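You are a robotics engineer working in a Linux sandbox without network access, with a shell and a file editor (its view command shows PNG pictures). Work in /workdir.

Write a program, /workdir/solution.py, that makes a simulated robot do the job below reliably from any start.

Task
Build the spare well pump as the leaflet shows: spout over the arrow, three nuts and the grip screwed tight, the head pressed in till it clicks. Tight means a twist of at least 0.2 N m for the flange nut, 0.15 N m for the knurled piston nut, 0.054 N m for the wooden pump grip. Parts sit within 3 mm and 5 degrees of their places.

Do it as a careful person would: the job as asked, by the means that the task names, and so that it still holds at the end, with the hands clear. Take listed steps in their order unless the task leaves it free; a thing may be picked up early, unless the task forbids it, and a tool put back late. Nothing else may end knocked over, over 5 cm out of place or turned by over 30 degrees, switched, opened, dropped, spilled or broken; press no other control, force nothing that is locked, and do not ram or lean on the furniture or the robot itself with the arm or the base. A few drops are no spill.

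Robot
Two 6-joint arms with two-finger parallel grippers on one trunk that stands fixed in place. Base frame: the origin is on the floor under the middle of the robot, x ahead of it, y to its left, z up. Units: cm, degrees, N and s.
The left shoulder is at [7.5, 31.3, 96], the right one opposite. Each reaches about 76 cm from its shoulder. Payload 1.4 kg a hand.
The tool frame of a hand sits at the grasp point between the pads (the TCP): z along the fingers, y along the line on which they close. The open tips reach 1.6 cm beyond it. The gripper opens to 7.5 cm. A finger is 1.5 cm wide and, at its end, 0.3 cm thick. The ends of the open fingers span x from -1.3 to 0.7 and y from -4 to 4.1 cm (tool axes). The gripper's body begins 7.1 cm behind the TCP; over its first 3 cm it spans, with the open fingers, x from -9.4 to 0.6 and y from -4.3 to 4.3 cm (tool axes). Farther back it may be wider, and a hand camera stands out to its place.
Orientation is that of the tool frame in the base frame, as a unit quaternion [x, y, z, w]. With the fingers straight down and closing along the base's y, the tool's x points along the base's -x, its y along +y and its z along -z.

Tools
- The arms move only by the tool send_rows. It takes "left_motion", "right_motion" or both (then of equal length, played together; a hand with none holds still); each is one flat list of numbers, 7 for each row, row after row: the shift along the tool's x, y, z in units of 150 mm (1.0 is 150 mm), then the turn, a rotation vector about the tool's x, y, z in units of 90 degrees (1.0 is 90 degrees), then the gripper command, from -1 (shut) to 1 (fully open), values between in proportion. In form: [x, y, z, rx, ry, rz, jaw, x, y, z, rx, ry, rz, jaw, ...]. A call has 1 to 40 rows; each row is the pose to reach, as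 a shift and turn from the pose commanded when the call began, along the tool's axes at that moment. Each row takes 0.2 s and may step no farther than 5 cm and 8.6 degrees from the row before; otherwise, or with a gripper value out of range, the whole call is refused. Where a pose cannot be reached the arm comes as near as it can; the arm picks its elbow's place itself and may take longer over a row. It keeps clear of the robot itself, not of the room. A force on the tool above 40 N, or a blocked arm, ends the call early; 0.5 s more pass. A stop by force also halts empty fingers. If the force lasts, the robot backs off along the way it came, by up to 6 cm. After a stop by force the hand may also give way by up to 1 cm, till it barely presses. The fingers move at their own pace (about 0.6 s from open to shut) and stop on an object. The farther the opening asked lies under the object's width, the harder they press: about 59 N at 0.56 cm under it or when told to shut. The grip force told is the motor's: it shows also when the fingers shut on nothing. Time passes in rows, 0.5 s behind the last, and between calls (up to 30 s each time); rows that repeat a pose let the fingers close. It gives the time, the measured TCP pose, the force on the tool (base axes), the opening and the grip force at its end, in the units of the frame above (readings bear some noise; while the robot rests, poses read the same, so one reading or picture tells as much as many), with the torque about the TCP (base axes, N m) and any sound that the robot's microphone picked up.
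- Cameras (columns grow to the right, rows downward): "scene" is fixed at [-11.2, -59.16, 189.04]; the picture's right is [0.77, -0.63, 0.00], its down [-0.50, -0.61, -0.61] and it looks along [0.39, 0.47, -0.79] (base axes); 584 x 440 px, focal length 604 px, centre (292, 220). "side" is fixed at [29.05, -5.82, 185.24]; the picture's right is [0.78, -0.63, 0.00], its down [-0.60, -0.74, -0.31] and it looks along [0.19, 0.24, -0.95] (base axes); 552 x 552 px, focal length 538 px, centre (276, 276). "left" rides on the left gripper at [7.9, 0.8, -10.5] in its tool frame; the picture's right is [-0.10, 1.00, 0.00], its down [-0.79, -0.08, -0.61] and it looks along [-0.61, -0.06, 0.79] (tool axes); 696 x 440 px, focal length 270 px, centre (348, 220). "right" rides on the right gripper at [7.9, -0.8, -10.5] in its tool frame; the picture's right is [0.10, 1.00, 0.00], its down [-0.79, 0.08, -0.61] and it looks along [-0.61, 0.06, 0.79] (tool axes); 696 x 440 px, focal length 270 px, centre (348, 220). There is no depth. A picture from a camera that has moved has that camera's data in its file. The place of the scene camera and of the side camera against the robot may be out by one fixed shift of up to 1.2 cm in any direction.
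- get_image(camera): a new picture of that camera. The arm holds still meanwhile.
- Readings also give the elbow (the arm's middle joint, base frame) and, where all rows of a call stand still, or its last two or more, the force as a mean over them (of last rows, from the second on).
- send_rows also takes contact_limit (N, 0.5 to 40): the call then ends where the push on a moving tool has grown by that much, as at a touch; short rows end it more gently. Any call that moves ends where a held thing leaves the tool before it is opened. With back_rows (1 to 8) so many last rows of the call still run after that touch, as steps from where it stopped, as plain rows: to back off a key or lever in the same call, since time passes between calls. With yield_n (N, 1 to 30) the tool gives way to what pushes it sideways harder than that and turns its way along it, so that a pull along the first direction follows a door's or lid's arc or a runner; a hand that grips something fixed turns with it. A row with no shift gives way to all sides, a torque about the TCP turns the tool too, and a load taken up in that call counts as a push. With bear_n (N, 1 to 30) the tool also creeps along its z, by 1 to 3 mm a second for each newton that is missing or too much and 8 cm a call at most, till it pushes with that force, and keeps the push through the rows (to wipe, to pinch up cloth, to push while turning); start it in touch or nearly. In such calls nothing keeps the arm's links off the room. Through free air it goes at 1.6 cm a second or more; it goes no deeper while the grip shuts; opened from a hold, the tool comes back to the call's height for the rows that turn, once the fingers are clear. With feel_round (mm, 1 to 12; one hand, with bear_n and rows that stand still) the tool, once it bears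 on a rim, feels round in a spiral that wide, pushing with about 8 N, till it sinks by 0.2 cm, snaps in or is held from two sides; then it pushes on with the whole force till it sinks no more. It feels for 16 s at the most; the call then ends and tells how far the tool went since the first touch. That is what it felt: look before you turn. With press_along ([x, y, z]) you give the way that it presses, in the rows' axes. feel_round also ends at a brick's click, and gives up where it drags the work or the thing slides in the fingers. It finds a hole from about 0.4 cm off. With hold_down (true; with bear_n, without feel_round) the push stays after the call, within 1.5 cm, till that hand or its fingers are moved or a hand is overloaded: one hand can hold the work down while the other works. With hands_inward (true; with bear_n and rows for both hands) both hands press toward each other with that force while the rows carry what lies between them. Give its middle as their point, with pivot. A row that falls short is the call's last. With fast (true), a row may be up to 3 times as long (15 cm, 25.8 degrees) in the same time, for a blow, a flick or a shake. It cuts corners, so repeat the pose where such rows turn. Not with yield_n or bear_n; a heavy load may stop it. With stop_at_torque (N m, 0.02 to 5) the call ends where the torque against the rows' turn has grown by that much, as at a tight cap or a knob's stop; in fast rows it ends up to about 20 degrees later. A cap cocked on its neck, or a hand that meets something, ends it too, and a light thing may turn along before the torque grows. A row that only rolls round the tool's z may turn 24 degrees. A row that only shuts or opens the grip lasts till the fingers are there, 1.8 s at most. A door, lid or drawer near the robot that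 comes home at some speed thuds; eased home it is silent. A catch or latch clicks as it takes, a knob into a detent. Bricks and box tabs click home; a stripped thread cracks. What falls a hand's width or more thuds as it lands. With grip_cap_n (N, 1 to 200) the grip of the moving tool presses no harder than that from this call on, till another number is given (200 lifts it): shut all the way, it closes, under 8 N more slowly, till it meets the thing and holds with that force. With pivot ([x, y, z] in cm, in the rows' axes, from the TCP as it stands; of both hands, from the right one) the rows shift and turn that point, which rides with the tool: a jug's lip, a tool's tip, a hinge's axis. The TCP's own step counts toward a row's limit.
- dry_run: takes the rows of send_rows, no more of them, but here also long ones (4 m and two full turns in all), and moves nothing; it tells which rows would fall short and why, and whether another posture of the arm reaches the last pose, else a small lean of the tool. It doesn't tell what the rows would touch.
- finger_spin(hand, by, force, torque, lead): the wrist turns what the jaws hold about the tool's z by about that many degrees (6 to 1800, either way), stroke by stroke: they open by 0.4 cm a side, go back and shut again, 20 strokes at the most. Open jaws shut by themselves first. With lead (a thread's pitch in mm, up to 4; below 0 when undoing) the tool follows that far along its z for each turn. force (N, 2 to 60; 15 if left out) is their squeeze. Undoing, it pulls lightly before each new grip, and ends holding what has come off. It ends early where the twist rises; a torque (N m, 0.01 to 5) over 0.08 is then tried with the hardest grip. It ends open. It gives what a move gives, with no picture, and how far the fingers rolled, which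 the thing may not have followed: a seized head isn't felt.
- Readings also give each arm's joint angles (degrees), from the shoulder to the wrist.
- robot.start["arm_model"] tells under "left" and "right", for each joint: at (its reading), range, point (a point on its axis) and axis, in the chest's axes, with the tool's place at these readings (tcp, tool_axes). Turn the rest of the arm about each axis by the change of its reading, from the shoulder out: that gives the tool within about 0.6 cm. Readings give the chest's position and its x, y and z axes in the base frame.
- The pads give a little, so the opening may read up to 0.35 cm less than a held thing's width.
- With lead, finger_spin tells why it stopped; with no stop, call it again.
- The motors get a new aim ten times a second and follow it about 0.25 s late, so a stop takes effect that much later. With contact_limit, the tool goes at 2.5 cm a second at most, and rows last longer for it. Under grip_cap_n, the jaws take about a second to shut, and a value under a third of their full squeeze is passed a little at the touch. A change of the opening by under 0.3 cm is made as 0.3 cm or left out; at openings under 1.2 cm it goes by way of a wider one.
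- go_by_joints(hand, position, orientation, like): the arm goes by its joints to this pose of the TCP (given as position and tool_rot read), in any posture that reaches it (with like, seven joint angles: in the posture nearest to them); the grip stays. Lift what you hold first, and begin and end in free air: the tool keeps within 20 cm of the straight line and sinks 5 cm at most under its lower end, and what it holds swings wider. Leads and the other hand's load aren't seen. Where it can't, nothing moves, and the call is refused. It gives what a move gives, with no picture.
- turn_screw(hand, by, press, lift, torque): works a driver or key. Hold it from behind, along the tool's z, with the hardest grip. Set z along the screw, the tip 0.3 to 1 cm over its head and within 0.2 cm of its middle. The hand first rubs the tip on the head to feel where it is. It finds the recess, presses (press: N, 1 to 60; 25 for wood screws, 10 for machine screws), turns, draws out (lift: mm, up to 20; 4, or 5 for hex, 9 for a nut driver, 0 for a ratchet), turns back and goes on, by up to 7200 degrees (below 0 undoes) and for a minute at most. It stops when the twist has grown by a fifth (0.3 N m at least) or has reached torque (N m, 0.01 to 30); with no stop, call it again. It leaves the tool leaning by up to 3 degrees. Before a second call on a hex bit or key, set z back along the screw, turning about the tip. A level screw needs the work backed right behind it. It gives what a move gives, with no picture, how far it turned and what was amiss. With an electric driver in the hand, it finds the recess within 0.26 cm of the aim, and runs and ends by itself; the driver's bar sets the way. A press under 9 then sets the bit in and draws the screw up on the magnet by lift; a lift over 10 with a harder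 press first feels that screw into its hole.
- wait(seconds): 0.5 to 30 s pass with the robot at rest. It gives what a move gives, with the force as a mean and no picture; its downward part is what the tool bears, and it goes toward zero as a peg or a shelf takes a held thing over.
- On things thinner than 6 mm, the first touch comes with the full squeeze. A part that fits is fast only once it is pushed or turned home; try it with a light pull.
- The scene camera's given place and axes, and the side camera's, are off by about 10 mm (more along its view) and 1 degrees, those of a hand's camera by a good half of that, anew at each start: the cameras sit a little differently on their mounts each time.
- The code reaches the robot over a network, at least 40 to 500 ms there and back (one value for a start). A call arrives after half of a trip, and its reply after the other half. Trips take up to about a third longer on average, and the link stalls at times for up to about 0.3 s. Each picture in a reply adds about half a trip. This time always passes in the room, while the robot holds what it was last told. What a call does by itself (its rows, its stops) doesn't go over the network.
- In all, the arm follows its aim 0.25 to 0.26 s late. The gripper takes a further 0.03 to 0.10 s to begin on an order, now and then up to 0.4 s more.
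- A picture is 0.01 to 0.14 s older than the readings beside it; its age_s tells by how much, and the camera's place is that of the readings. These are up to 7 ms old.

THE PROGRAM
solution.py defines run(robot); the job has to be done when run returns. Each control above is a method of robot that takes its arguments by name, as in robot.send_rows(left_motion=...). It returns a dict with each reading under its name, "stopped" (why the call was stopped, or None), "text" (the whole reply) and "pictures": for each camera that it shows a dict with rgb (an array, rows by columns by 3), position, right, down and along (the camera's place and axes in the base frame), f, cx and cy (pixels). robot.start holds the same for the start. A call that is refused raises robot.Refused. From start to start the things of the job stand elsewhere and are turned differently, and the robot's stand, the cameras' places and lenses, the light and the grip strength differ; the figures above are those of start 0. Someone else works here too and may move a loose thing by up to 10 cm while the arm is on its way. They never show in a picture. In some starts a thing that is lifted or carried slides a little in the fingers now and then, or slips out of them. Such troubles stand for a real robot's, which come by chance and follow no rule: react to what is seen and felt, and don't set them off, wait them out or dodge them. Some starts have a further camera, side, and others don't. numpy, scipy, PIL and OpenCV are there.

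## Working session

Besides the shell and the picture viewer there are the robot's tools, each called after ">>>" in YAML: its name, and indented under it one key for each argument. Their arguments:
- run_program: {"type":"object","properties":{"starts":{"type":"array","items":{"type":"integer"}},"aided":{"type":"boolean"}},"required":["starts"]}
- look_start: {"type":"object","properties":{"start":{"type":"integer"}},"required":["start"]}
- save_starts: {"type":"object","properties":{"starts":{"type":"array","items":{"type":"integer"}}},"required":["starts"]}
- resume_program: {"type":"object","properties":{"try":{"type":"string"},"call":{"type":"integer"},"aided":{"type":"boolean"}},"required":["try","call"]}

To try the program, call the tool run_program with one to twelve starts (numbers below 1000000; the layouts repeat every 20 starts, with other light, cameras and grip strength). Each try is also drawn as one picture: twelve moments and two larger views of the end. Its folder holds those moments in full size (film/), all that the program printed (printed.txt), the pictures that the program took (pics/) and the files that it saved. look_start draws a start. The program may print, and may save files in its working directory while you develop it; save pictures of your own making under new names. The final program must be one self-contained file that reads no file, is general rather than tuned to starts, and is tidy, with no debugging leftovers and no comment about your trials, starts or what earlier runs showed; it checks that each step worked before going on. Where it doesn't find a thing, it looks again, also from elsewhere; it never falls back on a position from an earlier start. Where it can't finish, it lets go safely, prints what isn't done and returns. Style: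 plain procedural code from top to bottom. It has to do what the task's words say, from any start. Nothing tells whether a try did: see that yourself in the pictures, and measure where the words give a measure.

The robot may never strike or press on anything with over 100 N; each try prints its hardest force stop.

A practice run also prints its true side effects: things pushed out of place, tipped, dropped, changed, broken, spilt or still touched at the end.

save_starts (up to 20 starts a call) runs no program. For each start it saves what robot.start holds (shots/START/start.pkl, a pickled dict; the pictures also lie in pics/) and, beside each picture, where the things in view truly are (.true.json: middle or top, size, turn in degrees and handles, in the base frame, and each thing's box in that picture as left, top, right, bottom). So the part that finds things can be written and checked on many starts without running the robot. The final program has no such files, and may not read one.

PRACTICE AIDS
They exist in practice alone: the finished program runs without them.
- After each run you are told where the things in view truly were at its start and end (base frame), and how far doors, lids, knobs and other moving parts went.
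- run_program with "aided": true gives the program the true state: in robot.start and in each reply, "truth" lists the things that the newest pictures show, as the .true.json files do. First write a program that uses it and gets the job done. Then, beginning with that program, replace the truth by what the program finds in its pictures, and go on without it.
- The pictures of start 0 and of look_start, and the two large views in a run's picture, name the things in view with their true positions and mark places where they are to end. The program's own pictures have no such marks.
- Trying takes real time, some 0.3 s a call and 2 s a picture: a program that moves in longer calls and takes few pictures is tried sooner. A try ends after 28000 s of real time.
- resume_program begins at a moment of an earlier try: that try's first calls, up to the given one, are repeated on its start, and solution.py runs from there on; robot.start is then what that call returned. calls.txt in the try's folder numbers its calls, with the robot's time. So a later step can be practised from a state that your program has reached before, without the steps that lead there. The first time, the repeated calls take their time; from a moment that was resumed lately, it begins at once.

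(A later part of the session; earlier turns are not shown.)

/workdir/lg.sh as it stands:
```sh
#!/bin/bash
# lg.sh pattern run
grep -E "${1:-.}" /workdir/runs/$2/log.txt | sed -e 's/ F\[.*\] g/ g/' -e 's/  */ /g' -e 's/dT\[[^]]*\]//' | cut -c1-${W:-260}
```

```bash
cd /workdir; python dev/mont.py 054_start119 361 -s 1 -n 1; cp v/a.png v/b.png; python dev/mont.py 054_start100 440 -s 1 -n 1; cat src/e_vision.py
```

```text
# ---------------------------------------------------------------- fitting shapes to pictures

NUDGE = (0.2, 0.2, 0.2, 1.5, 1.5, 1.5)


def new_view(hand, picture):
    rgb = cv2.GaussianBlur(np.asarray(picture['rgb'], np.float32) / 255, (0, 0), 0.6)
    return SimpleNamespace(hand=hand, rgb=rgb, tone=np.sqrt(rgb), f=picture['f'], T=where(hand + ' lens'),
                           centre=np.array([picture['cx'], picture['cy']]) - 0.5, colours=None,
                           read=dict(world.read), gap=dict(world.gap), hands=both_hands({}), tool=where(hand))


def project(view, points):
    seen = (np.asarray(points, float) - view.T[:3, 3]) @ view.T[:3, :3]
    return seen[..., :2] / np.maximum(seen[..., 2:], 0.5) * view.f + view.centre, seen[..., 2]


def in_picture(view, points):
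    pixels, depth = project(view, points)
    return (depth > 2) & (pixels > 3).all(-1) & (pixels < 2 * view.centre - 3).all(-1)


def sample(image, pixels):
    columns = np.rint(pixels[..., 0]).astype(int).clip(0, image.shape[1] - 1)
    return np.rint(pixels[..., 1]).astype(int).clip(0, image.shape[0] - 1), columns


def trace(view, body, T, index):
    """Edge points of a shape in the picture, with their outward normals."""
    points = apply(T, body.at[index])
    pixels, depth = project(view, points)
    along = project(view, points + body.along[index] @ T[:3, :3].T)[0] - pixels
    normals = unit(np.c_[-along[:, 1], along[:, 0]])
    outward = project(view, points + 0.01 * (body.face1 + body.face2)[index] @ T[:3, :3].T)[0] - pixels
    normals *= np.where((normals * outward).sum(1) < 0, -1, 1)[:, None]
    slope = np.c_[normals, -(normals * (pixels - view.centre)).sum(1) / view.f] @ view.T[:3, :3].T
    slope *= (view.f / depth)[:, None]
    return SimpleNamespace(points=points, pixels=pixels, depth=depth, normals=normals, length=norm(along),
                           rows=np.c_[slope, np.cross(points, slope)], colour=body.colour[index])


def facing_edges(view, body, T):
    """The edge points that face the camera, and which of them lie on a solid's outline."""
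    toward = apply(inverse(T), view.T[:3, 3]) - body.at
    first, second = (toward * body.face1).sum(1) > 0, (toward * body.face2).sum(1) > 0
    index = np.nonzero((first != second) | (first & body.sharp))[0]
    index = index[in_picture(view, apply(T, body.at[index]))]
    return index, (first != second)[index]


def visible_edges(view, targets, bodies):
    """For each (shape, pose) target, its edge points that nothing hides or crowds, and which of them stand out."""
    found = [facing_edges(view, body, T) for body, T in targets]
    edges = [trace(view, body, T, index) for (body, T), (index, _) in zip(targets, found)]
    points = np.vstack([e.points for e in edges])
    aside = np.vstack([unit(e.rows[:, :3]) * (1.5 * e.depth / view.f)[:, None] for e in edges])
    eye = view.T[:3, 3]
    blocked = hidden(eye, points, bodies)
    for side in (1, -1):
        free = np.nonzero(~blocked)[0]
        blocked[free] = hidden(eye, points[free] + side * aside[free] + 0.8 * unit(eye - points[free]), bodies)
    beyond = eye + 4 * (points + 1.4 * aside - eye)
    merged = hidden(eye, beyond, bodies, np.concatenate([e.colour for e in edges]))
    cuts = np.cumsum([len(index) for index, _ in found])[:-1]
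    return [(index[~b], (outline & ~m)[~b])
            for (index, outline), b, m in zip(found, np.split(blocked, cuts), np.split(merged, cuts))]


def find_edges(view, edge, outline, spread):
    """How far outward the likeliest edge lies from each point, in pixels, and how clear it is."""
    reach = int(2.2 * spread + 5)
    steps = np.arange(-reach, reach + 1.0)
    line = edge.pixels[:, None] + steps[:, None] * edge.normals[:, None]
    aside = 1.2 * edge.normals[:, None, ::-1] * (-1, 1)
    tones = sum(cv2.remap(view.tone, (line + k * aside).astype(np.float32), None, cv2.INTER_LINEAR,
                          borderMode=cv2.BORDER_REPLICATE) for k in (-1, 0, 1)) / 3
    rise = norm(tones[:, 2:] - tones[:, :-2])
    before, here, after = rise[:, 1:-3], rise[:, 2:-2], rise[:, 3:-1]
    clear = (here / 0.08).clip(0, 1) ** 2 * ((here >= after) & (here > before))
    if view.colours is not None:
        rows, columns = sample(view.tone, line)
        own = view.colours[rows, columns, edge.colour[:, None]]
        beyond = np.where(edge.colour[:, None] == WOOD, view.colours[rows, columns, TABLE], 1 - own)
        fits = np.maximum(own[:, :-6], own[:, 1:-5]) * np.maximum(beyond[:, 6:], beyond[:, 5:-1])
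        floor = 0.3 if spread < 2.5 else 0.03
        clear = clear * np.where((outline & (edge.colour != STEEL))[:, None], floor + (1 - floor) * fits, floor)
    best = (np.sqrt(here * clear) * np.exp(-0.5 * (steps[3:-3] / (1.5 * spread)) ** 2)).argmax(1)
    i = np.arange(len(best))
    a, b, c = before[i, best], here[i, best], after[i, best]
    return steps[3:-3][best] + (0.5 * (a - c) / np.minimum(a - 2 * b + c, -1e-6)).clip(-0.5, 0.5), clear[i, best]


def scene_bodies(known, change=np.zeros(UNKNOWNS)):
    bodies = [(SHAPES[name], locate(name, change, known)[0]) for name in world.frames if name in SHAPES]
    return bodies + both_hands(known, change)


def both_hands(known, change=np.zeros(UNKNOWNS)):
    return [body for hand in HANDS for body in hand_bodies(locate(hand, change, known)[0], world.gap[hand])]


def fit(view, names):
    """Fits the named things and the camera's own fingers to a picture, without changing the filter yet."""
    targets = [(name, SHAPES[name], np.eye(4)) for name in names]
    targets += [(view.hand, FINGERS[side], shift(y=side * world.gap[view.hand] / 2)) for side in (1, -1)]
    change, spreads, traces = np.zeros(UNKNOWNS), {}, {}
    for attempt in range(30):
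        known = {}
        view.T, lens_rows = locate(view.hand + ' lens', change, known)
        placed = [(body, locate(name, change, known)[0] @ offset) for name, body, offset in targets]
        if attempt % 3 == 0:
            visible = visible_edges(view, placed, scene_bodies(known, change))
        information, pull = np.zeros((UNKNOWNS, UNKNOWNS)), np.zeros(UNKNOWNS)
        for i, ((name, _, _), (body, T), (index, outline)) in enumerate(zip(targets, placed, visible)):
            if name in HANDS:
                index = index[outline & (body.at[index, 2] > -4.6)]
                outline = np.ones(len(index), bool)
            if len(index) < 8:
                continue
            edge, J = trace(view, body, T, index), known[name][1] - lens_rows
            if i not in spreads:
                spreads[i] = min(40, 1.5 * np.sqrt(np.mean((edge.rows @ J @ world.doubt @ J.T * edge.rows).sum(1))) + 1.5)
            misses, clear = find_edges(view, edge, outline, spreads[i])
            share = np.minimum(edge.length / 6, 1)
            weights = clear * share * min(1, 40 / share.sum()) / (1 + (misses / (0.8 * spreads[i])) ** 2) ** 2
            weights /= 0.3 ** 2 + (0.015 * view.f / edge.depth) ** 2 + (0.15 * (spreads[i] - 1)) ** 2
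            sums = np.c_[edge.rows, outline].T @ (np.c_[edge.rows, outline, misses] * weights[:, None])
            # An outline may show a little too wide or too narrow, which must not be taken for nearness.
            sums -= np.outer(sums[:, 6], sums[6]) / (sums[6, 6] + (0.3 + 0.02 * view.f / edge.depth.mean()) ** -2)
            information += J.T @ sums[:6, :6] @ J
            pull += J.T @ sums[:6, 7]
            traces[name] = edge, outline, misses, clear
        change = np.linalg.solve(np.eye(UNKNOWNS) + world.doubt @ information, world.doubt @ (pull + information @ change))
        if attempt >= 4 and attempt % 3 == 1 and max(spreads.values(), default=1) <= 1:
            break
        spreads = {i: max(1, 0.72 * spread) for i, spread in spreads.items()}
    return change, information, {name: judge(view, *traces[name]) for name in traces}


def judge(view, edge, outline, misses, clear):
    """How many pixels of a thing's edges should show, the share of them that is met, and of the right colour.

    Where nothing but the shiny rod shows, the verdict is vague, since the rod's edges fade against a grey wall.
    """
    met = (np.abs(misses) < 1 + 0.04 * view.f / edge.depth) & (clear > 0.1)
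    own = np.ones(len(met))
    if view.colours is not None:
        own = view.colours[sample(view.tone, edge.pixels - 2 * edge.normals) + (edge.colour,)]
    faint = ~met & ~outline & (own > 0.3)
    lengths, painted = edge.length * (1 - 0.85 * faint), outline & (edge.colour != STEEL)
    tint = np.average(own[painted], weights=edge.length[painted]) if painted.any() else 1.0
    return SimpleNamespace(size=lengths.sum(), met=np.average(met, weights=lengths), tint=tint,
                           vague=lengths[edge.colour == GREY].sum() > max(lengths.sum() - 25, 0))


def poor(verdict):
    return verdict.size > 20 and verdict.met + min(verdict.tint, 0.45) < 0.95


def agreement(report):
    """The share of the things' edges that is met."""
    verdicts = [verdict for name, verdict in report.items() if name not in HANDS and not verdict.vague]
    return (20 + sum(v.met * min(v.size, 300) for v in verdicts)) / (20 + sum(min(v.size, 300) for v in verdicts))


def find_in_fingers(view, grasp, verdict):
    """Tries other ways in which a held part may have slid or swung between the pads, and keeps a clearly better one."""
    frame, doubt, down = world.frames[grasp.part], world.doubt.copy(), -where(view.hand)[2, :3] * (1, 0, 1)
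    start, best = frame.T, (1.15 * verdict.size * (verdict.met - 0.3), frame.T, doubt)
    slacken(view.hand, 2)
    for slide, swing in product((0, 0.5, 1.1, -0.4), (0, -14, 14, -28, 28)):
        frame.T = shift(*slide * down) @ turn(Y, swing, grasp.pads) @ start
        change, _, report = fit(view, [grasp.part])
        verdict = report.get(grasp.part)
        if verdict and verdict.met > 0.8 and verdict.size * (verdict.met - 0.3) > best[0]:
            best = verdict.size * (verdict.met - 0.3), frame.T @ pose(change[SLOTS[grasp.part]]), world.doubt
    frame.T, world.doubt = best[1:]


def nudged(view, names, suspects):
    """Those of the suspects that fit the picture well once they are allowed to have moved a little."""
    doubt = world.doubt.copy()
    for name in suspects:
        loosen(name, NUDGE)
    report = fit(view, names)[2] if suspects else {}
    world.doubt = doubt
    return [name for name in suspects if name in report and report[name].met > 0.8 and not poor(report[name])]


def digest(view):
    """Corrects the filter by a picture, leaving out what isn't where it should be; tells how each thing fits."""
    names = [name for name in world.frames if name in SHAPES and name not in world.covered]
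    change, information, report = fit(view, names)
    grasp = world.grasp.get(view.hand)
    if grasp and grasp.part in report and report[grasp.part].met < 0.8 and not report[grasp.part].vague:
        find_in_fingers(view, grasp, report[grasp.part])
        change, information, report = fit(view, names)
    if agreement(report) < 0.8:
        doubt = world.doubt.copy()
        play = np.arange(6, 12) + SLOTS[view.hand].start
        world.doubt[play, play] += (3 * PLAY) ** 2
        things_may_slide(4)
        wider = fit(view, names)
        if agreement(wider[2]) > agreement(report) + 0.08:
            change, information, report = wider
        else:
            world.doubt = doubt
    misfits = {name: report[name] for name in names if name in report and poor(report[name])}
    if misfits:
        for name in nudged(view, names, [name for name in misfits if name in PARTS]):
            loosen(name, NUDGE)
            del misfits[name]
        change, information, report = fit(view, [name for name in names if name not in misfits])
    commit(change, information)
    view.T, view.hands = where(view.hand + ' lens'), both_hands({})
    return {**report, **misfits}


def digest_again(views):
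    """Goes through earlier pictures once more, for things that have been found in them since."""
    now, reports = (dict(world.read), world.gap), []
    for view in views:
        for hand in HANDS:
            note_pose(hand, view.read[hand])
        world.gap = view.gap
        reports.append(digest(view))
    for hand in HANDS:
        note_pose(hand, now[0][hand])
    world.gap = now[1]
    return reports
```

View /workdir/v/b.png

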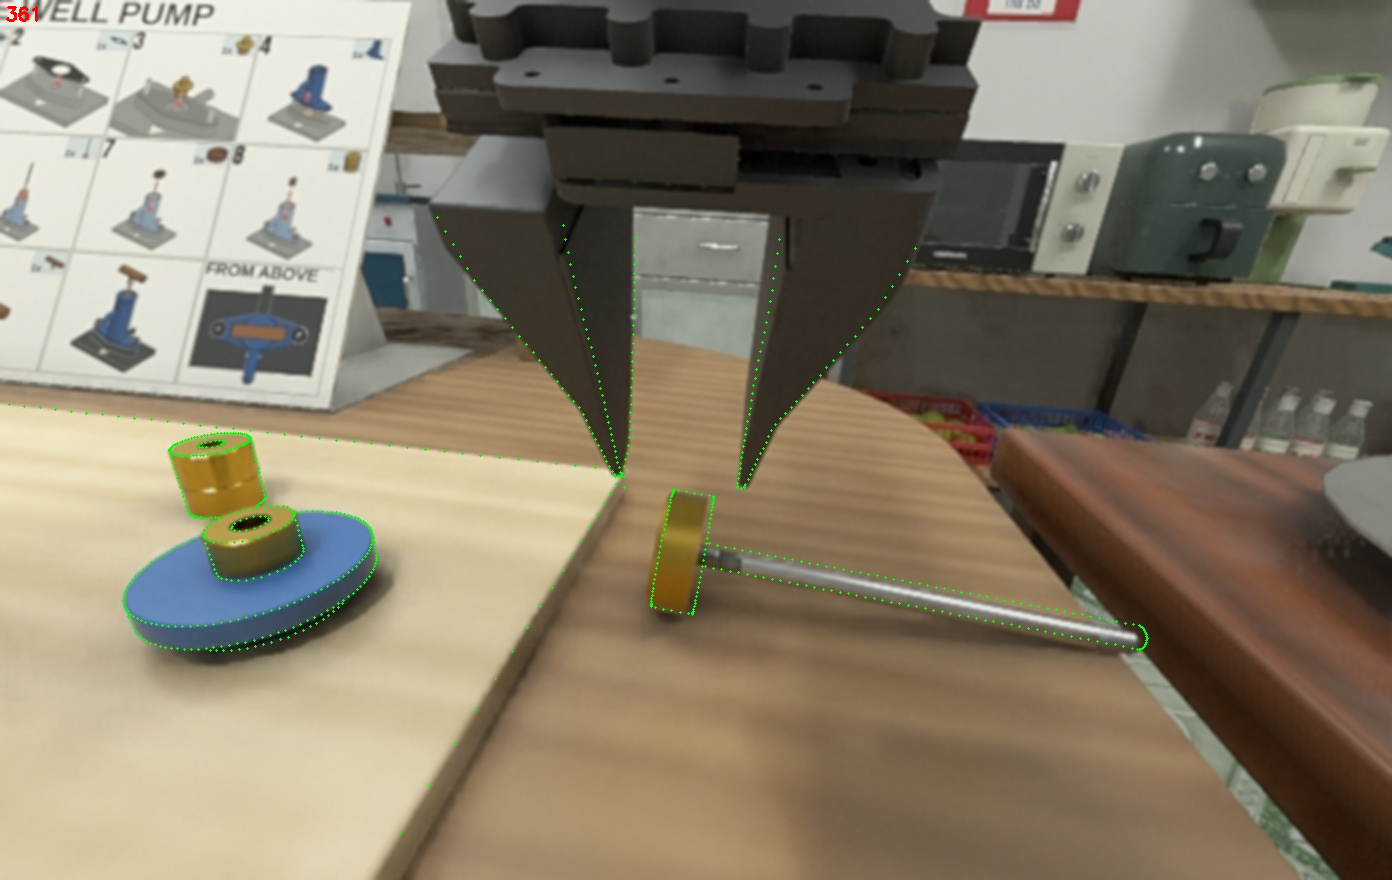

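View /workdir/v/a.png

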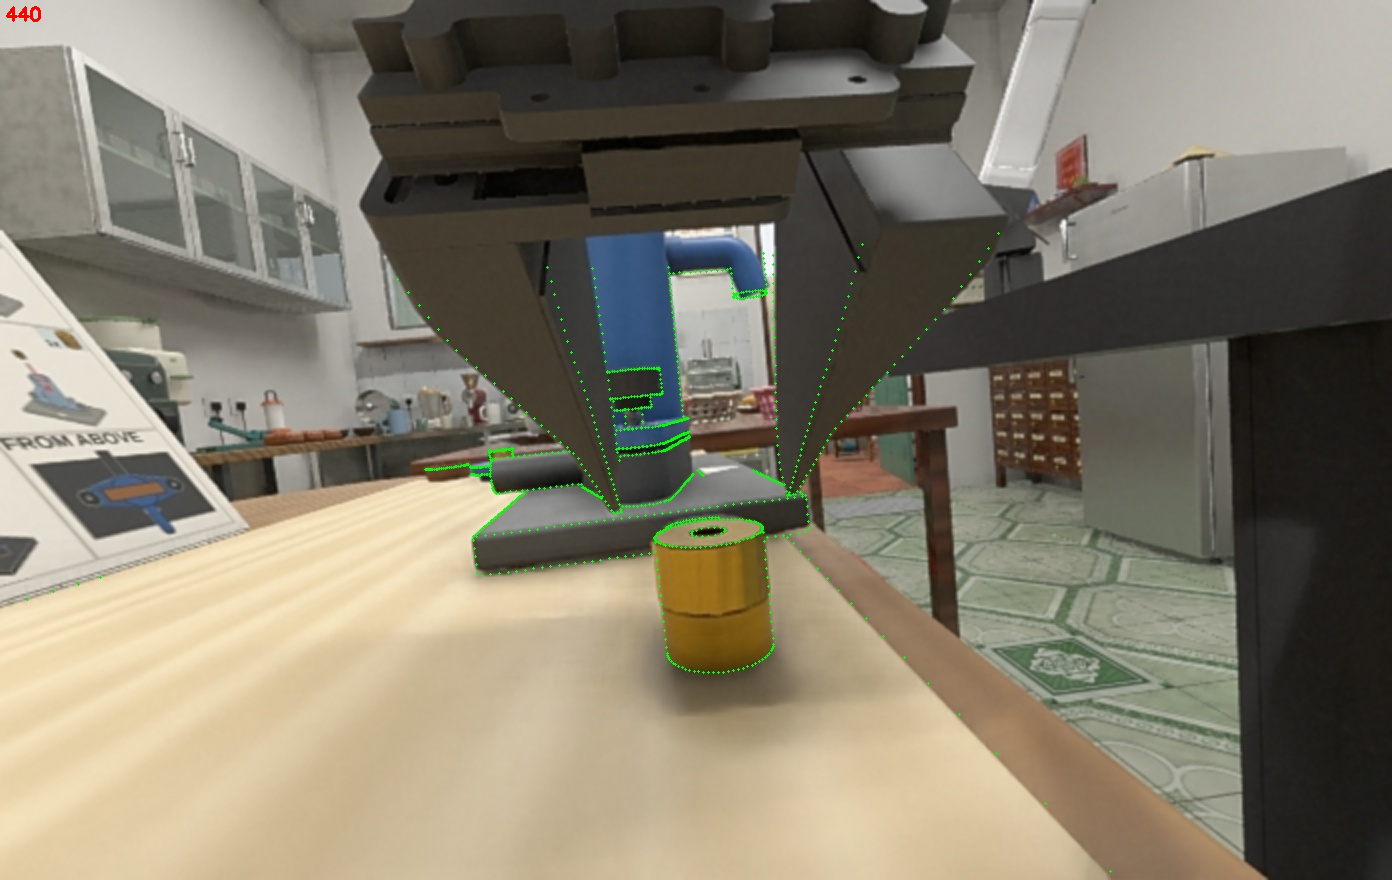

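```bash
cd /workdir; W=200 ./lg.sh "^(>>>>|!!!!|==|    [a-z]+[0-9]? depth|>> felt)" 054_start106 | tr '\n' '|' | sed 's/|>> felt [a-z]* [a-z0-9]*/ /g' | tr '|' '\n'; W=230 ./lg.sh "." 054_start106 | grep -B14 -A3 '!!!!'
```

```text
== survey1 call 20 t 34 real 58
>>>> bring the foot within reach
== s0 call 196 t 304 real 463
>>>> lay the gasket on
 gasket depth 2.89 (0.03 -0.03 3.51 tilt0.2@-156 yaw-0.1)
== s1 call 223 t 342 real 528
>>>> put the poppet in
 poppet depth 1.58 (-0.03 -0.07 1.92 tilt0.6@-12 yaw93.3)
== s2 call 252 t 383 real 587
>>>> set the barrel on
!!!! Trouble('the barrel is not where it should be') ['lay_in', 'bring_in', 'fetch', 'pick', 'reach', 'expect']
== survey2 call 277 t 426 real 645
>>>> set the barrel on
 barrel depth 2.61 (-0.10 -0.05 3.79 tilt0.1@-33 yaw0.5)
== s3 call 312 t 474 real 724
>>>> put the first flange nut on
 nut1 depth 1.05 (-0.00 -6.65 5.35 tilt0.7@-173 yaw126.2)
== s4 call 345 t 516 real 792
>>>> put the second flange nut on
 nut2 depth 1.01 (0.03 6.59 5.39 tilt0.7@-132 yaw-163.1)
== s5 call 382 t 559 real 859
>>>> tighten the flange nuts  0.03  -0.03  0.22  0.53  0.63  0.04  0.08  0.04  0.11  0.39  0.49
 barrel depth 2.61 (-0.10 -0.06 3.79 tilt0.1@-156 yaw0.5)
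== s6 call 540 t 862 real 1608
>>>> put the piston in
 piston depth 10.22 (-0.01 -0.05 6.02 tilt0.1@100 yaw-142.2)
== s7 call 578 t 909 real 1690
>>>> put the seal on
 seal depth 15.05 (-0.10 -0.04 7.49 tilt0.3@23 yaw-152.9)
== s8 call 617 t 958 real 1777
>>>> put the knurled nut on
 knurl depth 14.10 (-0.05 -0.03 8.44 tilt0.5@-22 yaw-121.1)
== s9 call 672 t 1023 real 1922
>>>> tighten the knurled nut  0.13  0.19  0.23  0.29
 knurl depth 14.95 (-0.04 -0.26 7.59 tilt0.6@155 yaw-121.1)
== s10 call 825 t 1310 real 2705
>>>> press the head in
 head depth 6.93 (-0.11 -0.05 15.63 tilt0.1@26 yaw152.3)
== s11 call 887 t 1387 real 2907
>>>> screw the grip on
!!!! Trouble('the grip has swung too far in the fingers') ['screw_on_grip', 'bring_in', 'fetch']
== survey3 call 930 t 1452 real 3008
>>>> screw the grip on  0.02  -0.00  0.02  0.11
 grip depth 1.40 (-0.23 0.10 21.16 tilt0.4@-88 yaw2.4)
== s12 call 1081 t 1818 real 4342
#250 t383 l n3 (49.78 7.28 82.12 h-50.0 p41.4 r-0.1) lag[ 0.04 0.03 -0.01] [-0.1 -0.2 0.2] g3.08/0.1 
#251 look r  boar:523/94 foot:1114/75 barr:238/86 popp:161/96 righ:263/100 |
#252 look l  boar:509/100 head:152/92 foot:1522/97 grip:81/91 nut1:296/98 nut2:148/89 knur:205/97 popp:204/100 pist:133/90 left:233/85 |
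>> expect poppet 161/0.96/0.99 204/1.00/0.99
 poppet depth 1.58 (-0.03 -0.07 1.92 tilt0.6@-12 yaw93.3)
== s2 call 252 t 383 real 587
>>>> set the barrel on
>> reach left barrel (57.26 36.13 83.91 h-51.2 p44.9 r-0.0)
>> park right
#253 t388 r n12 (27.11 -37.83 101.08 h9.9 p20.0 r0.0) lag[0.09 0.16 0.09] [-0. -0. -0.] g7.5/0.1 
#254 t391 l n9 (54.41 38.23 93.51 h-5.5 p45.0 r0.1) lag[-0.08 0.06 0.01] [ 0.2 0.1 -0.3] g7.33/0.1 
#255 t393 l n6 (55.42 38.33 86.72 h-51.1 p45.2 r0.2) lag[-0.05 0.01 -0.01] [-0.1 -0.4 0.1] g7.33/0.0 
#256 look l  boar:285/92 head:66/81 nut1:109/81 nut2:62/77 pist:159/84 left:278/96 foot:569/19/t4! barr:1007/19/t53! |
>> expect barrel 1007/0.19/0.53
!!!! Trouble('the barrel is not where it should be') ['lay_in', 'bring_in', 'fetch', 'pick', 'reach', 'expect']
>> free_hands 
#257 t395 l n2 (55.51 38.20 86.91 h-51.1 p45.7 r-0.0) lag[-0.03 0.02 0.02] [-0.1 -0.4 0.1] g7.33/0.1 {'grip_cap_n': 200} 
#258 t397 l n3 (53.64 40.47 89.46 h-50.9 p45.8 r-0.2) lag[-0.06 0.04 -0.22] [-0.2 0. 0.2] g7.33/0.1 
--
>> reach right grip (41.27 -24.39 76.28 h89.1 p40.2 r0.4)
>> park left
#888 t1392 l n8 (26.85 37.83 101.02 h-9.9 p20.2 r-0.3) lag[-0.1 -0.09 0.06] [-0.1 -0.3 0.2] g7.5/0.1 
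#889 t1393 r n1 (48.82 -0.49 94.90 h38.6 p46.6 r-0.2) lag[-0.06 0.06 0.02] [-0.1 -0.3 -0.3] g4.0/0.1 
#890 t1396 r n9 (41.17 -26.79 79.30 h88.7 p40.4 r0.1) lag[-0.02 0.17 -0.03] [ 0.2 -0.5 -0.3] g4.0/0.1 
#891 look r  boar:505/100 foot:288/86 grip:205/99 barr:96/78 righ:155/100 |
>> expect grip 205/0.99/0.51
#892 t1397 r n2 (41.24 -25.00 77.53 h88.7 p40.4 r-0.1) lag[0.09 0.18 0.13] [ 0.2 -0.6 -0.4] g4.0/0.1 
#893 look r  boar:512/92 foot:282/79 grip:213/88 barr:88/69 righ:161/100 |
#894 t1399 r n1 (41.19 -24.10 76.30 h88.7 p40.2 r-0.1) lag[0.02 0.11 0.05] [ 0.1 -0.6 -0.4] g4.0/0.0 
#895 t1401 r n3 (41.23 -24.12 76.27 h88.6 p40.2 r-0.2) lag[0.06 0.09 0.02] [ 0.1 -0.7 -0.5] g2.07/49.8 {'grip_cap_n': 200} 
#896 t1402 r n2 (41.15 -24.01 79.77 h88.5 p40.2 r-0.4) lag[-0.03 0.11 0.02] [-0.1 -0.2 -0.2] g2.07/50.1 
#897 look r  boar:487/99 foot:385/86 grip:232/88 barr:128/81 nut2:78/85 righ:89/95 | grip d[ 0.02 0.03 -0.01] off[-10.98 -28.97 -19.04] tilt0.3
>> expect grip 232/0.88/0.64
!!!! Trouble('the grip has swung too far in the fingers') ['screw_on_grip', 'bring_in', 'fetch']
>> free_hands 
>> set_down right grip
>> park left
```

```bash
cd /workdir; W=250 ./lg.sh "." 054_start106 | tail -42; sed -n 192,203p src/f_find.py
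```

```text
#1052 t1764 l n36 (52.29 5.96 92.95 h-84.8 p92.0 r0.0) lag[-0.09 -0. 0.24] [ 0. -0. 0.2] g2.18/0.1 {'fast': True} 
#1053 t1766 l n5 (51.53 5.53 92.77 h-45.2 p91.8 r-0.4) lag[-0.11 -0.06 0.04] [-0.1 0.3 -0.2] g2.18/0.0 
#1054 t1768 r n4 (52.62 4.57 97.34 h45.0 p47.8 r-1.9) lag[-0.03 -0.1 0.04] [-0.1 -0.4 -0.1] g2.07/50.2 
#1055 t1770 r n8 (52.55 4.60 97.34 h33.7 p47.5 r-1.9) lag[-0.1 -0.04 0.03] [-0.4 -0.2 0.6] g2.07/50.0 
#1056 t1772 r n7 (52.50 4.52 97.34 h21.5 p47.4 r-2.1) lag[-0.16 -0.09 0.03] [-0.6 -0.1 0.4] g2.07/49.5 
#1057 t1774 l n2 (51.53 5.55 92.76 h-45.2 p91.8 r-0.4) lag[-0.11 -0.04 0.03] [-0.1 0.3 -0.2] g2.18/0.1 
#1058 t1777 r n13 (52.57 4.62 97.38 h44.6 p47.7 r-1.9) lag[-0.07 -0.05 0.08] [-0.1 -0.3 -0.4] g2.07/50.1 
#1059 t1779 l n3 (51.58 5.62 92.76 h-45.1 p91.9 r-0.6) lag[-0.06 0.03 0.03] [-0.2 0.4 -0. ] g0.75/50.4 {'grip_cap_n': 200} 
#1060 t1781 r n10 (52.18 4.61 96.67 h45.1 p46.4 r-1.1) lag[2.81 2.23 4.26] [ 6.8 -9.8 0.2] g2.07/50.2 
#1061 t1784 r n7 (52.16 4.72 96.64 h33.8 p46.2 r-0.7) lag[2.79 2.22 4.2 ] [ 6.9 -9.2 0.3] g2.07/50.3 
#1062 t1786 r n7 (52.18 4.67 96.64 h21.6 p46.3 r-1.1) lag[2.68 1.91 4. ] [ 6.4 -9.1 -0.6] g2.07/49.6 
#1063 t1787 l n2 (51.56 5.58 92.71 h-45.0 p91.9 r-0.8) lag[-0.08 -0.01 -0.02] [-0.4 0.5 -0. ] g2.14/0.0 
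#1064 t1792 r n18 (52.52 4.69 97.36 h44.6 p48.0 r-1.5) lag[-0.13 0.02 0.06] [ 0.4 -0.2 -0.4] g2.07/49.9 
>> felt right grip 0.11
#1065 t1793 l n3 (48.71 8.40 92.51 h-44.9 p91.6 r-0.9) lag[-0.01 0.01 -0.09] [0. 0.3 0.1] g2.14/0.0 
#1066 t1794 r n2 (52.51 4.78 97.28 h44.9 p49.6 r-1.4) lag[-0.09 -0. 0.3 ] [ 0.1 -0.5 -0.2] g2.07/50.0 
#1067 look l  head:289/99 grip:248/89 barr:661/84 left:94/88 | grip d[ 0.03 0.04 -0.02] off[-0.02 -0.02 -1.45] tilt0.7
#1068 look r  boar:273/89 head:543/96 grip:284/96 barr:191/93 pist:101/94 righ:119/99 | grip d[ 0.04 -0.05 0.05] off[-0.02 -0.03 -1.39] tilt0.9
#1069 t1797 r n2 (52.53 4.79 97.14 h45.0 p49.4 r-1.7) lag[-0.08 0.02 0.18] [-0.1 -0.4 -0.2] g3.98/0.1 {'grip_cap_n': 200} 
#1070 t1799 r n3 (50.37 2.75 99.74 h44.7 p49.6 r-1.6) lag[0.05 0.06 0.01] [ 0.2 -0.1 -0.3] g3.98/0.0 
>> nudged ['piston']
#1071 look l  head:290/98 grip:284/94 barr:649/77 left:81/91 |
#1072 look r  boar:149/94 head:453/98 grip:206/98 barr:195/97 pist:83/89 righ:234/96 |
>> expect grip 284/0.94/0.27 206/0.98/0.35
>> park right
#1073 t1802 r n1 (48.99 1.83 100.25 h42.1 p49.5 r-1.0) lag[ 0.01 0.09 -0.07] [ 0. -0.1 0.1] g3.98/0.0 
#1074 t1805 r n12 (26.79 -37.88 100.99 h9.5 p20.5 r0.3) lag[-0.22 0.09 -0.04] [ 0.4 -0.4 -0.3] g3.98/0.1 
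#1075 t1806 l n3 (51.39 5.59 92.90 h-45.2 p92.1 r-0.1) lag[-0.11 0.07 0.12] [-0.1 0. -0.2] g2.14/0.1 
#1076 t1809 l n9 (51.85 5.81 92.89 h-69.6 p92.1 r-0.2) lag[-0.09 0.01 0.11] [-0.2 0.1 0.2] g2.14/0.0 
#1077 t1811 l n3 (51.86 5.79 92.90 h-69.7 p92.1 r-0.2) lag[-0.08 -0.01 0.12] [-0.1 0.1 0.1] g0.75/49.8 
#1078 t1815 l n17 (51.10 5.06 92.95 h-20.3 p92.3 r-0.6) lag[-0.12 -0.02 0.16] [-0.6 -0. -0.2] g0.75/50.4 
#1079 t1816 l n2 (51.06 5.05 92.88 h-20.0 p91.8 r-0.2) lag[-0.16 -0.04 0.09] [-0. 0.3 0.1] g2.14/0.1 
#1080 t1818 l n3 (47.22 6.42 92.75 h-20.1 p91.7 r-0.3) lag[-0.09 0. -0.01] [-0. 0.1 -0.1] g2.14/0.0 
#1081 look l  head:299/95 grip:295/79 barr:602/63 pist:70/100 left:262/86 |
 grip depth 1.40 (-0.23 0.10 21.16 tilt0.4@-88 yaw2.4)
== s12 call 1081 t 1818 real 4342
>> free_hands 
#1082 t1820 l n2 (47.24 6.52 92.77 h-19.8 p91.7 r-0.2) lag[-0.07 0.02 0.11] [-0.1 -0.1 -0. ] g3.54/0.0 {'grip_cap_n': 200} 
#1083 t1822 l n3 (44.77 7.36 92.91 h-20.0 p90.9 r-0.1) lag[ 1.3 -0.54 0.29] [ 0.4 0.7 -0.2] g3.54/0.1 ['left hand out of reach, approached as far as the arm can: row 3 (row 3: joint 4 at its end (1 is at the shoulder); short by 1.4 cm and 1.0 degrees
>> park right
>> park left
#1084 t1825 l n10 (26.83 37.90 100.94 h-9.8 p20.5 r-0.6) lag[-0.25 -0.06 -0.12] [-0.6 -0.2 0.1] g3.54/0.1 
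def search(names, views):
    """Finds those of the named parts that the views show, the clearest one first, and tells which they are."""
    away = names + [rider for name in names for rider in carried(name)]
    parts = [(SHAPES[name], where(name)) for name in world.frames if name in SHAPES and name not in away]
    masks = [uncovered(view, parts + view.hands) for view in views]
    entries = sorted(((score, name, T) for name in names for score, T in scan(name, views, masks)), key=lambda e: -e[0])
    found = {}
    for score, name, T in entries:
        if score > 0.35 and name not in found and distance(apply(T, [MARKS[name][1]]), found.values())[0] > 0.5:
            lay(name, T)
            found[name] = SHAPES[name], T
    return list(found)
```

```bash
cd /workdir; python dev/mont.py 054_start106 256 1071 1072 1081 -s 0.6 -n 2; W=200 ./lg.sh "^    (barrel|grip) |lay (barrel|grip)|== survey" 054_start106;  W=250 ./lg.sh "." 054_start106 | sed -n '/== survey3/,/#985/p' | cut -c1-200
```

```text
>> lay grip (40.54 -24.08 73.23 tilt0.0@0 yaw178.5)
>> lay barrel (57.12 36.31 73.20 tilt0.0@0 yaw178.5)
 barrel (57.03 36.43 73.19 tilt0.1@-134 yaw178.8) None 
 grip (40.70 -24.20 73.22 tilt0.3@-81 yaw179.0) None 
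== survey1 call 20 t 34 real 58
>> lay barrel (50.02 40.43 73.20 tilt0.0@0 yaw-177.0)
 barrel (49.99 40.55 73.21 tilt0.1@180 yaw-175.4) None 
 grip (41.07 -24.47 73.27 tilt0.3@-22 yaw179.1) None 
== survey2 call 277 t 426 real 645
 barrel depth 2.61 (-0.10 -0.05 3.79 tilt0.1@-33 yaw0.5)
 barrel depth 2.61 (-0.10 -0.06 3.79 tilt0.1@-156 yaw0.5)
>> lay grip (40.70 -24.20 73.22 tilt0.3@-81 yaw179.6)
 barrel (52.11 4.83 77.03 tilt0.1@67 yaw177.8) foot 
 grip (41.04 -24.37 73.27 tilt0.1@23 yaw-178.4) None 
== survey3 call 930 t 1452 real 3008
 grip depth 1.40 (-0.23 0.10 21.16 tilt0.4@-88 yaw2.4)
== survey3 call 930 t 1452 real 3008
>>>> screw the grip on
>> reach right grip (41.04 -24.41 76.29 h91.6 p45.0 r0.1)
>> park left
#931 t1457 r n11 (41.13 -27.15 79.15 h91.2 p44.9 r-0.2) lag[0.03 0.08 0.06] [-0. -0.4 -0.5] g3.98/0.0 
#932 look r  boar:681/93 foot:311/87 grip:194/97 barr:97/89 nut2:72/95 righ:202/100 |
>> expect grip 194/0.97/0.49
#933 t1459 r n2 (41.17 -25.40 77.39 h91.7 p45.1 r-0.3) lag[0.08 0.07 0.06] [ 0.1 -0.4 -0.3] g3.98/0.1 
#934 look r  boar:753/94 foot:328/85 grip:228/95 barr:85/87 nut2:75/92 righ:206/100 |
#935 t1461 r n1 (41.16 -24.32 76.42 h91.9 p44.9 r-0.2) lag[0.09 0.08 0.15] [ 0. -0.4 -0.2] g3.98/0.0 
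#936 t1462 r n1 (41.08 -24.33 76.33 h91.8 p44.9 r0.0) lag[0.02 0.1 0.1 ] [ 0. -0.3 -0.4] g3.98/0.0 
#937 t1463 r n3 (41.10 -24.35 76.29 h91.7 p45.0 r-0.1) lag[0.04 0.08 0.06] [ 0.1 -0.3 -0.4] g2.07/49.5 {'grip_cap_n': 200} 
#938 t1464 r n2 (41.02 -24.27 79.66 h91.8 p44.9 r0.2) lag[-0.03 0.11 -0.07] [-0.1 0.1 0. ] g2.07/50.3 
#939 look r  boar:485/94 foot:382/80 grip:259/98 barr:94/83 nut2:78/85 righ:106/96 | grip d[ 0. 0.1 -0.02] off[-11.12 -29.1 -19.16] tilt0.4
>> expect grip 259/0.98/0.53
#940 t1469 r n10 (51.02 2.80 101.69 h43.8 p44.8 r-0.6) lag[-0.11 0.04 0.04] [-0.1 -0.4 0. ] g2.07/49.7 
#941 t1470 r n1 (52.04 4.84 100.92 h44.8 p45.1 r-0.3) lag[ 0. -0.02 0.11] [ 0.2 -0.3 -0.2] g2.07/50.1 
>> watch left
#942 t1473 l n9 (44.79 10.94 101.91 h-40.0 p65.0 r-0.1) lag[-0.17 0.04 0.14] [-0.1 -0. 0.1] g7.5/0.1 
#943 look l  boar:137/100 head:377/97 grip:277/97 barr:62/100 pist:138/96 left:217/100 | grip d[-0.07 -0.14 -0.08] off[-0.11 -0.12 2.01] tilt0.4
#944 look r  boar:372/100 head:471/99 grip:255/96 pist:171/94 righ:103/100 | grip d[ 0.04 -0.04 0. ] off[-0.01 -0.21 2.01] tilt0.7
>> expect grip 277/0.97/0.44 255/0.96/0.44
>> enter right grip
#945 t1475 r n1 (51.97 4.98 99.12 h45.0 p45.4 r-0.2) lag[-0.07 0.02 -0.1 ] [-0.2 0. -0.1] g2.07/49.9 
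#946 t1476 r n1 (51.99 4.96 99.05 h44.9 p45.3 r-0.2) lag[-0.08 0.01 -0.21] [-0.3 0.1 -0.1] g2.07/50.3 
#947 t1477 r n1 (52.07 4.90 99.15 h44.8 p45.4 r-0.2) lag[-0.02 -0.05 -0.19] [-0.3 0.1 -0.3] g2.07/49.7 
#948 t1478 r n1 (52.07 4.90 99.16 h44.8 p45.4 r-0.2) lag[-0.01 -0.07 -0.21] [-0.3 0.1 -0.4] g2.07/50.2 
#949 t1479 r n1 (52.01 4.98 99.30 h44.9 p45.6 r-0.2) lag[-0.07 -0.03 -0.09] [-0.2 0. -0.4] g2.07/50.1 
#950 t1480 r n1 (52.01 4.99 99.30 h44.9 p45.6 r-0.2) lag[-0.09 -0.01 -0.06] [-0.2 0. -0.5] g2.07/50.1 
#951 t1481 r n1 (52.02 4.98 99.33 h45.2 p45.7 r-0.1) lag[-0.1 -0.02 0. ] [-0.1 0. -0.2] g2.07/49.7 
#952 t1482 r n1 (52.03 4.96 99.32 h45.3 p45.6 r0.1) lag[-0.1 -0.03 0.02] [-0. 0.1 0. ] g2.07/49.6 
#953 look l  boar:137/100 head:381/97 grip:283/88 pist:138/96 left:217/96 | grip d[ 0.01 0.02 -0.01] off[-0.06 0.06 0.44] tilt0.3
#954 look r  boar:388/100 head:559/97 grip:252/92 barr:107/93 pist:177/86 righ:103/100 | grip d[-0.02 0.03 -0. ] off[-0.11 0.1 0.43] tilt0.3
#955 t1484 r n1 (52.08 4.97 99.24 h45.1 p45.5 r-0.3) lag[-0.1 0.03 0. ] [-0.2 -0.2 -0.1] g2.07/50.1 
#956 t1485 r n1 (52.07 4.98 99.25 h45.1 p45.5 r-0.3) lag[-0.11 0.06 0.03] [-0.2 -0.3 -0. ] g2.07/49.9 
#957 t1486 r n1 (52.11 4.89 99.28 h45.1 p45.5 r-0.1) lag[-0.08 -0.01 0.07] [-0. -0.2 -0. ] g2.07/49.9 
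#958 look l  boar:137/100 head:379/97 grip:282/90 pist:136/96 left:213/95 | grip d[-0.01 -0.01 -0.04] off[-0.03 -0.03 0.38] tilt0.1
#959 look r  boar:386/100 head:545/93 grip:256/92 barr:110/92 pist:165/89 righ:103/100 | grip d[-0.05 0.03 -0.01] off[-0.11 0.02 0.36] tilt0.1
#960 t1489 r n1 (52.11 4.91 99.30 h45.1 p45.6 r-0.0) lag[-0.12 0.02 0.09] [ 0.1 -0.3 0.1] g2.07/49.7 
#961 look l  boar:137/100 head:380/99 grip:282/95 pist:136/93 left:217/96 | grip d[0.01 0.01 0.02] off[-0.02 0.04 0.45] tilt0.3
#962 look r  boar:380/100 head:525/94 grip:251/93 barr:110/92 pist:174/88 righ:103/97 | grip d[-0. 0.01 0.01] off[-0.01 0.04 0.46] tilt0.3
>> sinks right grip 0.7
#963 t1492 r n8 (52.09 4.86 98.04 h44.9 p45.1 r0.1) lag[-0.12 -0.02 -0.14] [-0.1 0.2 -0.2] g2.07/49.7 
#964 look l  boar:137/100 head:380/99 grip:284/92 pist:95/87 left:215/93 | grip d[-0.02 -0.03 0.03] off[-0.03 -0.03 -0.79] tilt0.8
#965 look r  boar:404/100 head:547/98 grip:253/97 barr:182/86 pist:117/82 righ:103/95 | grip d[ 0.01 -0.02 0.01] off[ 0.01 -0.08 -0.78] tilt0.6
#966 t1496 r n5 (52.04 4.97 97.71 h44.9 p45.0 r-0.0) lag[-0.14 0.05 0.21] [ 0.3 0. -0.1] g2.07/50.2 
#967 look l  boar:137/100 head:379/98 grip:279/97 pist:87/95 left:216/93 | grip d[-0.03 -0.03 0.06] off[-0.05 0.01 -1.06] tilt0.6
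#968 look r  boar:408/100 head:523/79 grip:253/96 barr:185/71 pist:107/85 righ:103/100 | grip d[ 0.04 -0.03 -0.01] off[ 0. -0.03 -1.07] tilt0.6
>> begin_strokes left neck -85 -5 p92
#969 t1499 l n4 (49.06 7.93 92.73 h-44.5 p92.1 r-0.0) lag[-0.03 0.05 0.13] [-0.1 -0.2 0.4] g2.23/0.1 
#970 look l  head:310/100 grip:241/94 barr:734/78 pist:76/100 left:158/98 | grip d[ 0.02 -0.01 0. ] off[ 0. -0.03 -1.06] tilt0.4
>> expect piston 76/1.00/0.94
#971 t1501 l n2 (51.13 5.77 92.90 h-45.1 p92.2 r0.0) lag[-0.11 0.02 0.16] [-0.1 -0.2 -0.1] g2.23/0.0 
#972 t1502 l n1 (51.19 5.74 92.75 h-45.1 p92.0 r-0.0) lag[-0.09 -0. 0.06] [-0.1 -0.1 -0.1] g2.23/0.0 
#973 t1504 l n6 (51.94 6.13 92.90 h-84.7 p92.1 r-0.2) lag[-0.08 0.04 0.21] [-0.1 0.1 0.2] g2.23/0.0 {'fast': True} 
#974 t1513 l n36 (51.92 6.04 92.90 h-85.0 p92.2 r0.2) lag[-0.09 -0.03 0.19] [-0.2 -0.3 0. ] g2.23/0.1 {'fast': True} 
#975 t1522 l n36 (51.92 6.11 92.88 h-84.7 p92.2 r-0.1) lag[-0.07 0.04 0.17] [-0.3 0.1 0.3] g2.14/0.1 {'fast': True} 
#976 t1531 l n36 (51.86 6.07 92.92 h-84.8 p92.1 r0.1) lag[-0.13 -0. 0.21] [-0.1 -0.1 0.2] g2.14/0.0 {'fast': True} 
#977 t1541 l n36 (51.93 6.11 92.89 h-84.7 p92.2 r0.1) lag[-0.07 0.04 0.18] [-0.3 -0.2 0.3] g2.21/0.1 {'fast': True} 
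#978 t1550 l n36 (51.88 6.11 92.91 h-84.5 p92.0 r0.3) lag[-0.11 0.05 0.19] [-0. -0.4 0.5] g2.14/0.1 {'fast': True} 
#979 t1559 l n36 (51.91 6.14 92.88 h-84.6 p92.1 r0.3) lag[-0.08 0.07 0.17] [-0.1 -0.4 0.4] g2.14/0.1 {'fast': True} 
#980 t1568 l n36 (51.85 6.07 92.81 h-84.6 p92.1 r-0.1) lag[-0.14 -0. 0.1 ] [-0.2 0.1 0.4] g2.14/0.1 {'fast': True} 
#981 t1570 l n5 (51.15 5.70 92.62 h-45.0 p91.6 r-0.6) lag[-0.11 -0.06 -0.09] [-0.1 0.6 -0.1] g2.14/0.0 
#982 t1572 r n4 (52.43 4.65 97.61 h44.8 p45.1 r-1.4) lag[-0.01 -0.1 -0.02] [-0.2 -0.2 -0.2] g2.07/49.7 
#983 t1574 r n8 (52.36 4.71 97.63 h33.2 p45.1 r-1.5) lag[-0.09 -0.02 0. ] [-0.4 -0.2 0.2] g2.07/50.3 
#984 t1576 r n7 (52.37 4.61 97.66 h20.9 p44.9 r-1.4) lag[-0.1 -0.09 0.02] [-0.4 0.1 -0. ] g2.07/49.4 
#985 t1578 l n2 (51.16 5.74 92.60 h-44.8 p91.6 r-0.5) lag[-0.1 -0.02 -0.11] [-0.1 0.6 0.2] g2.14/0.2 
```

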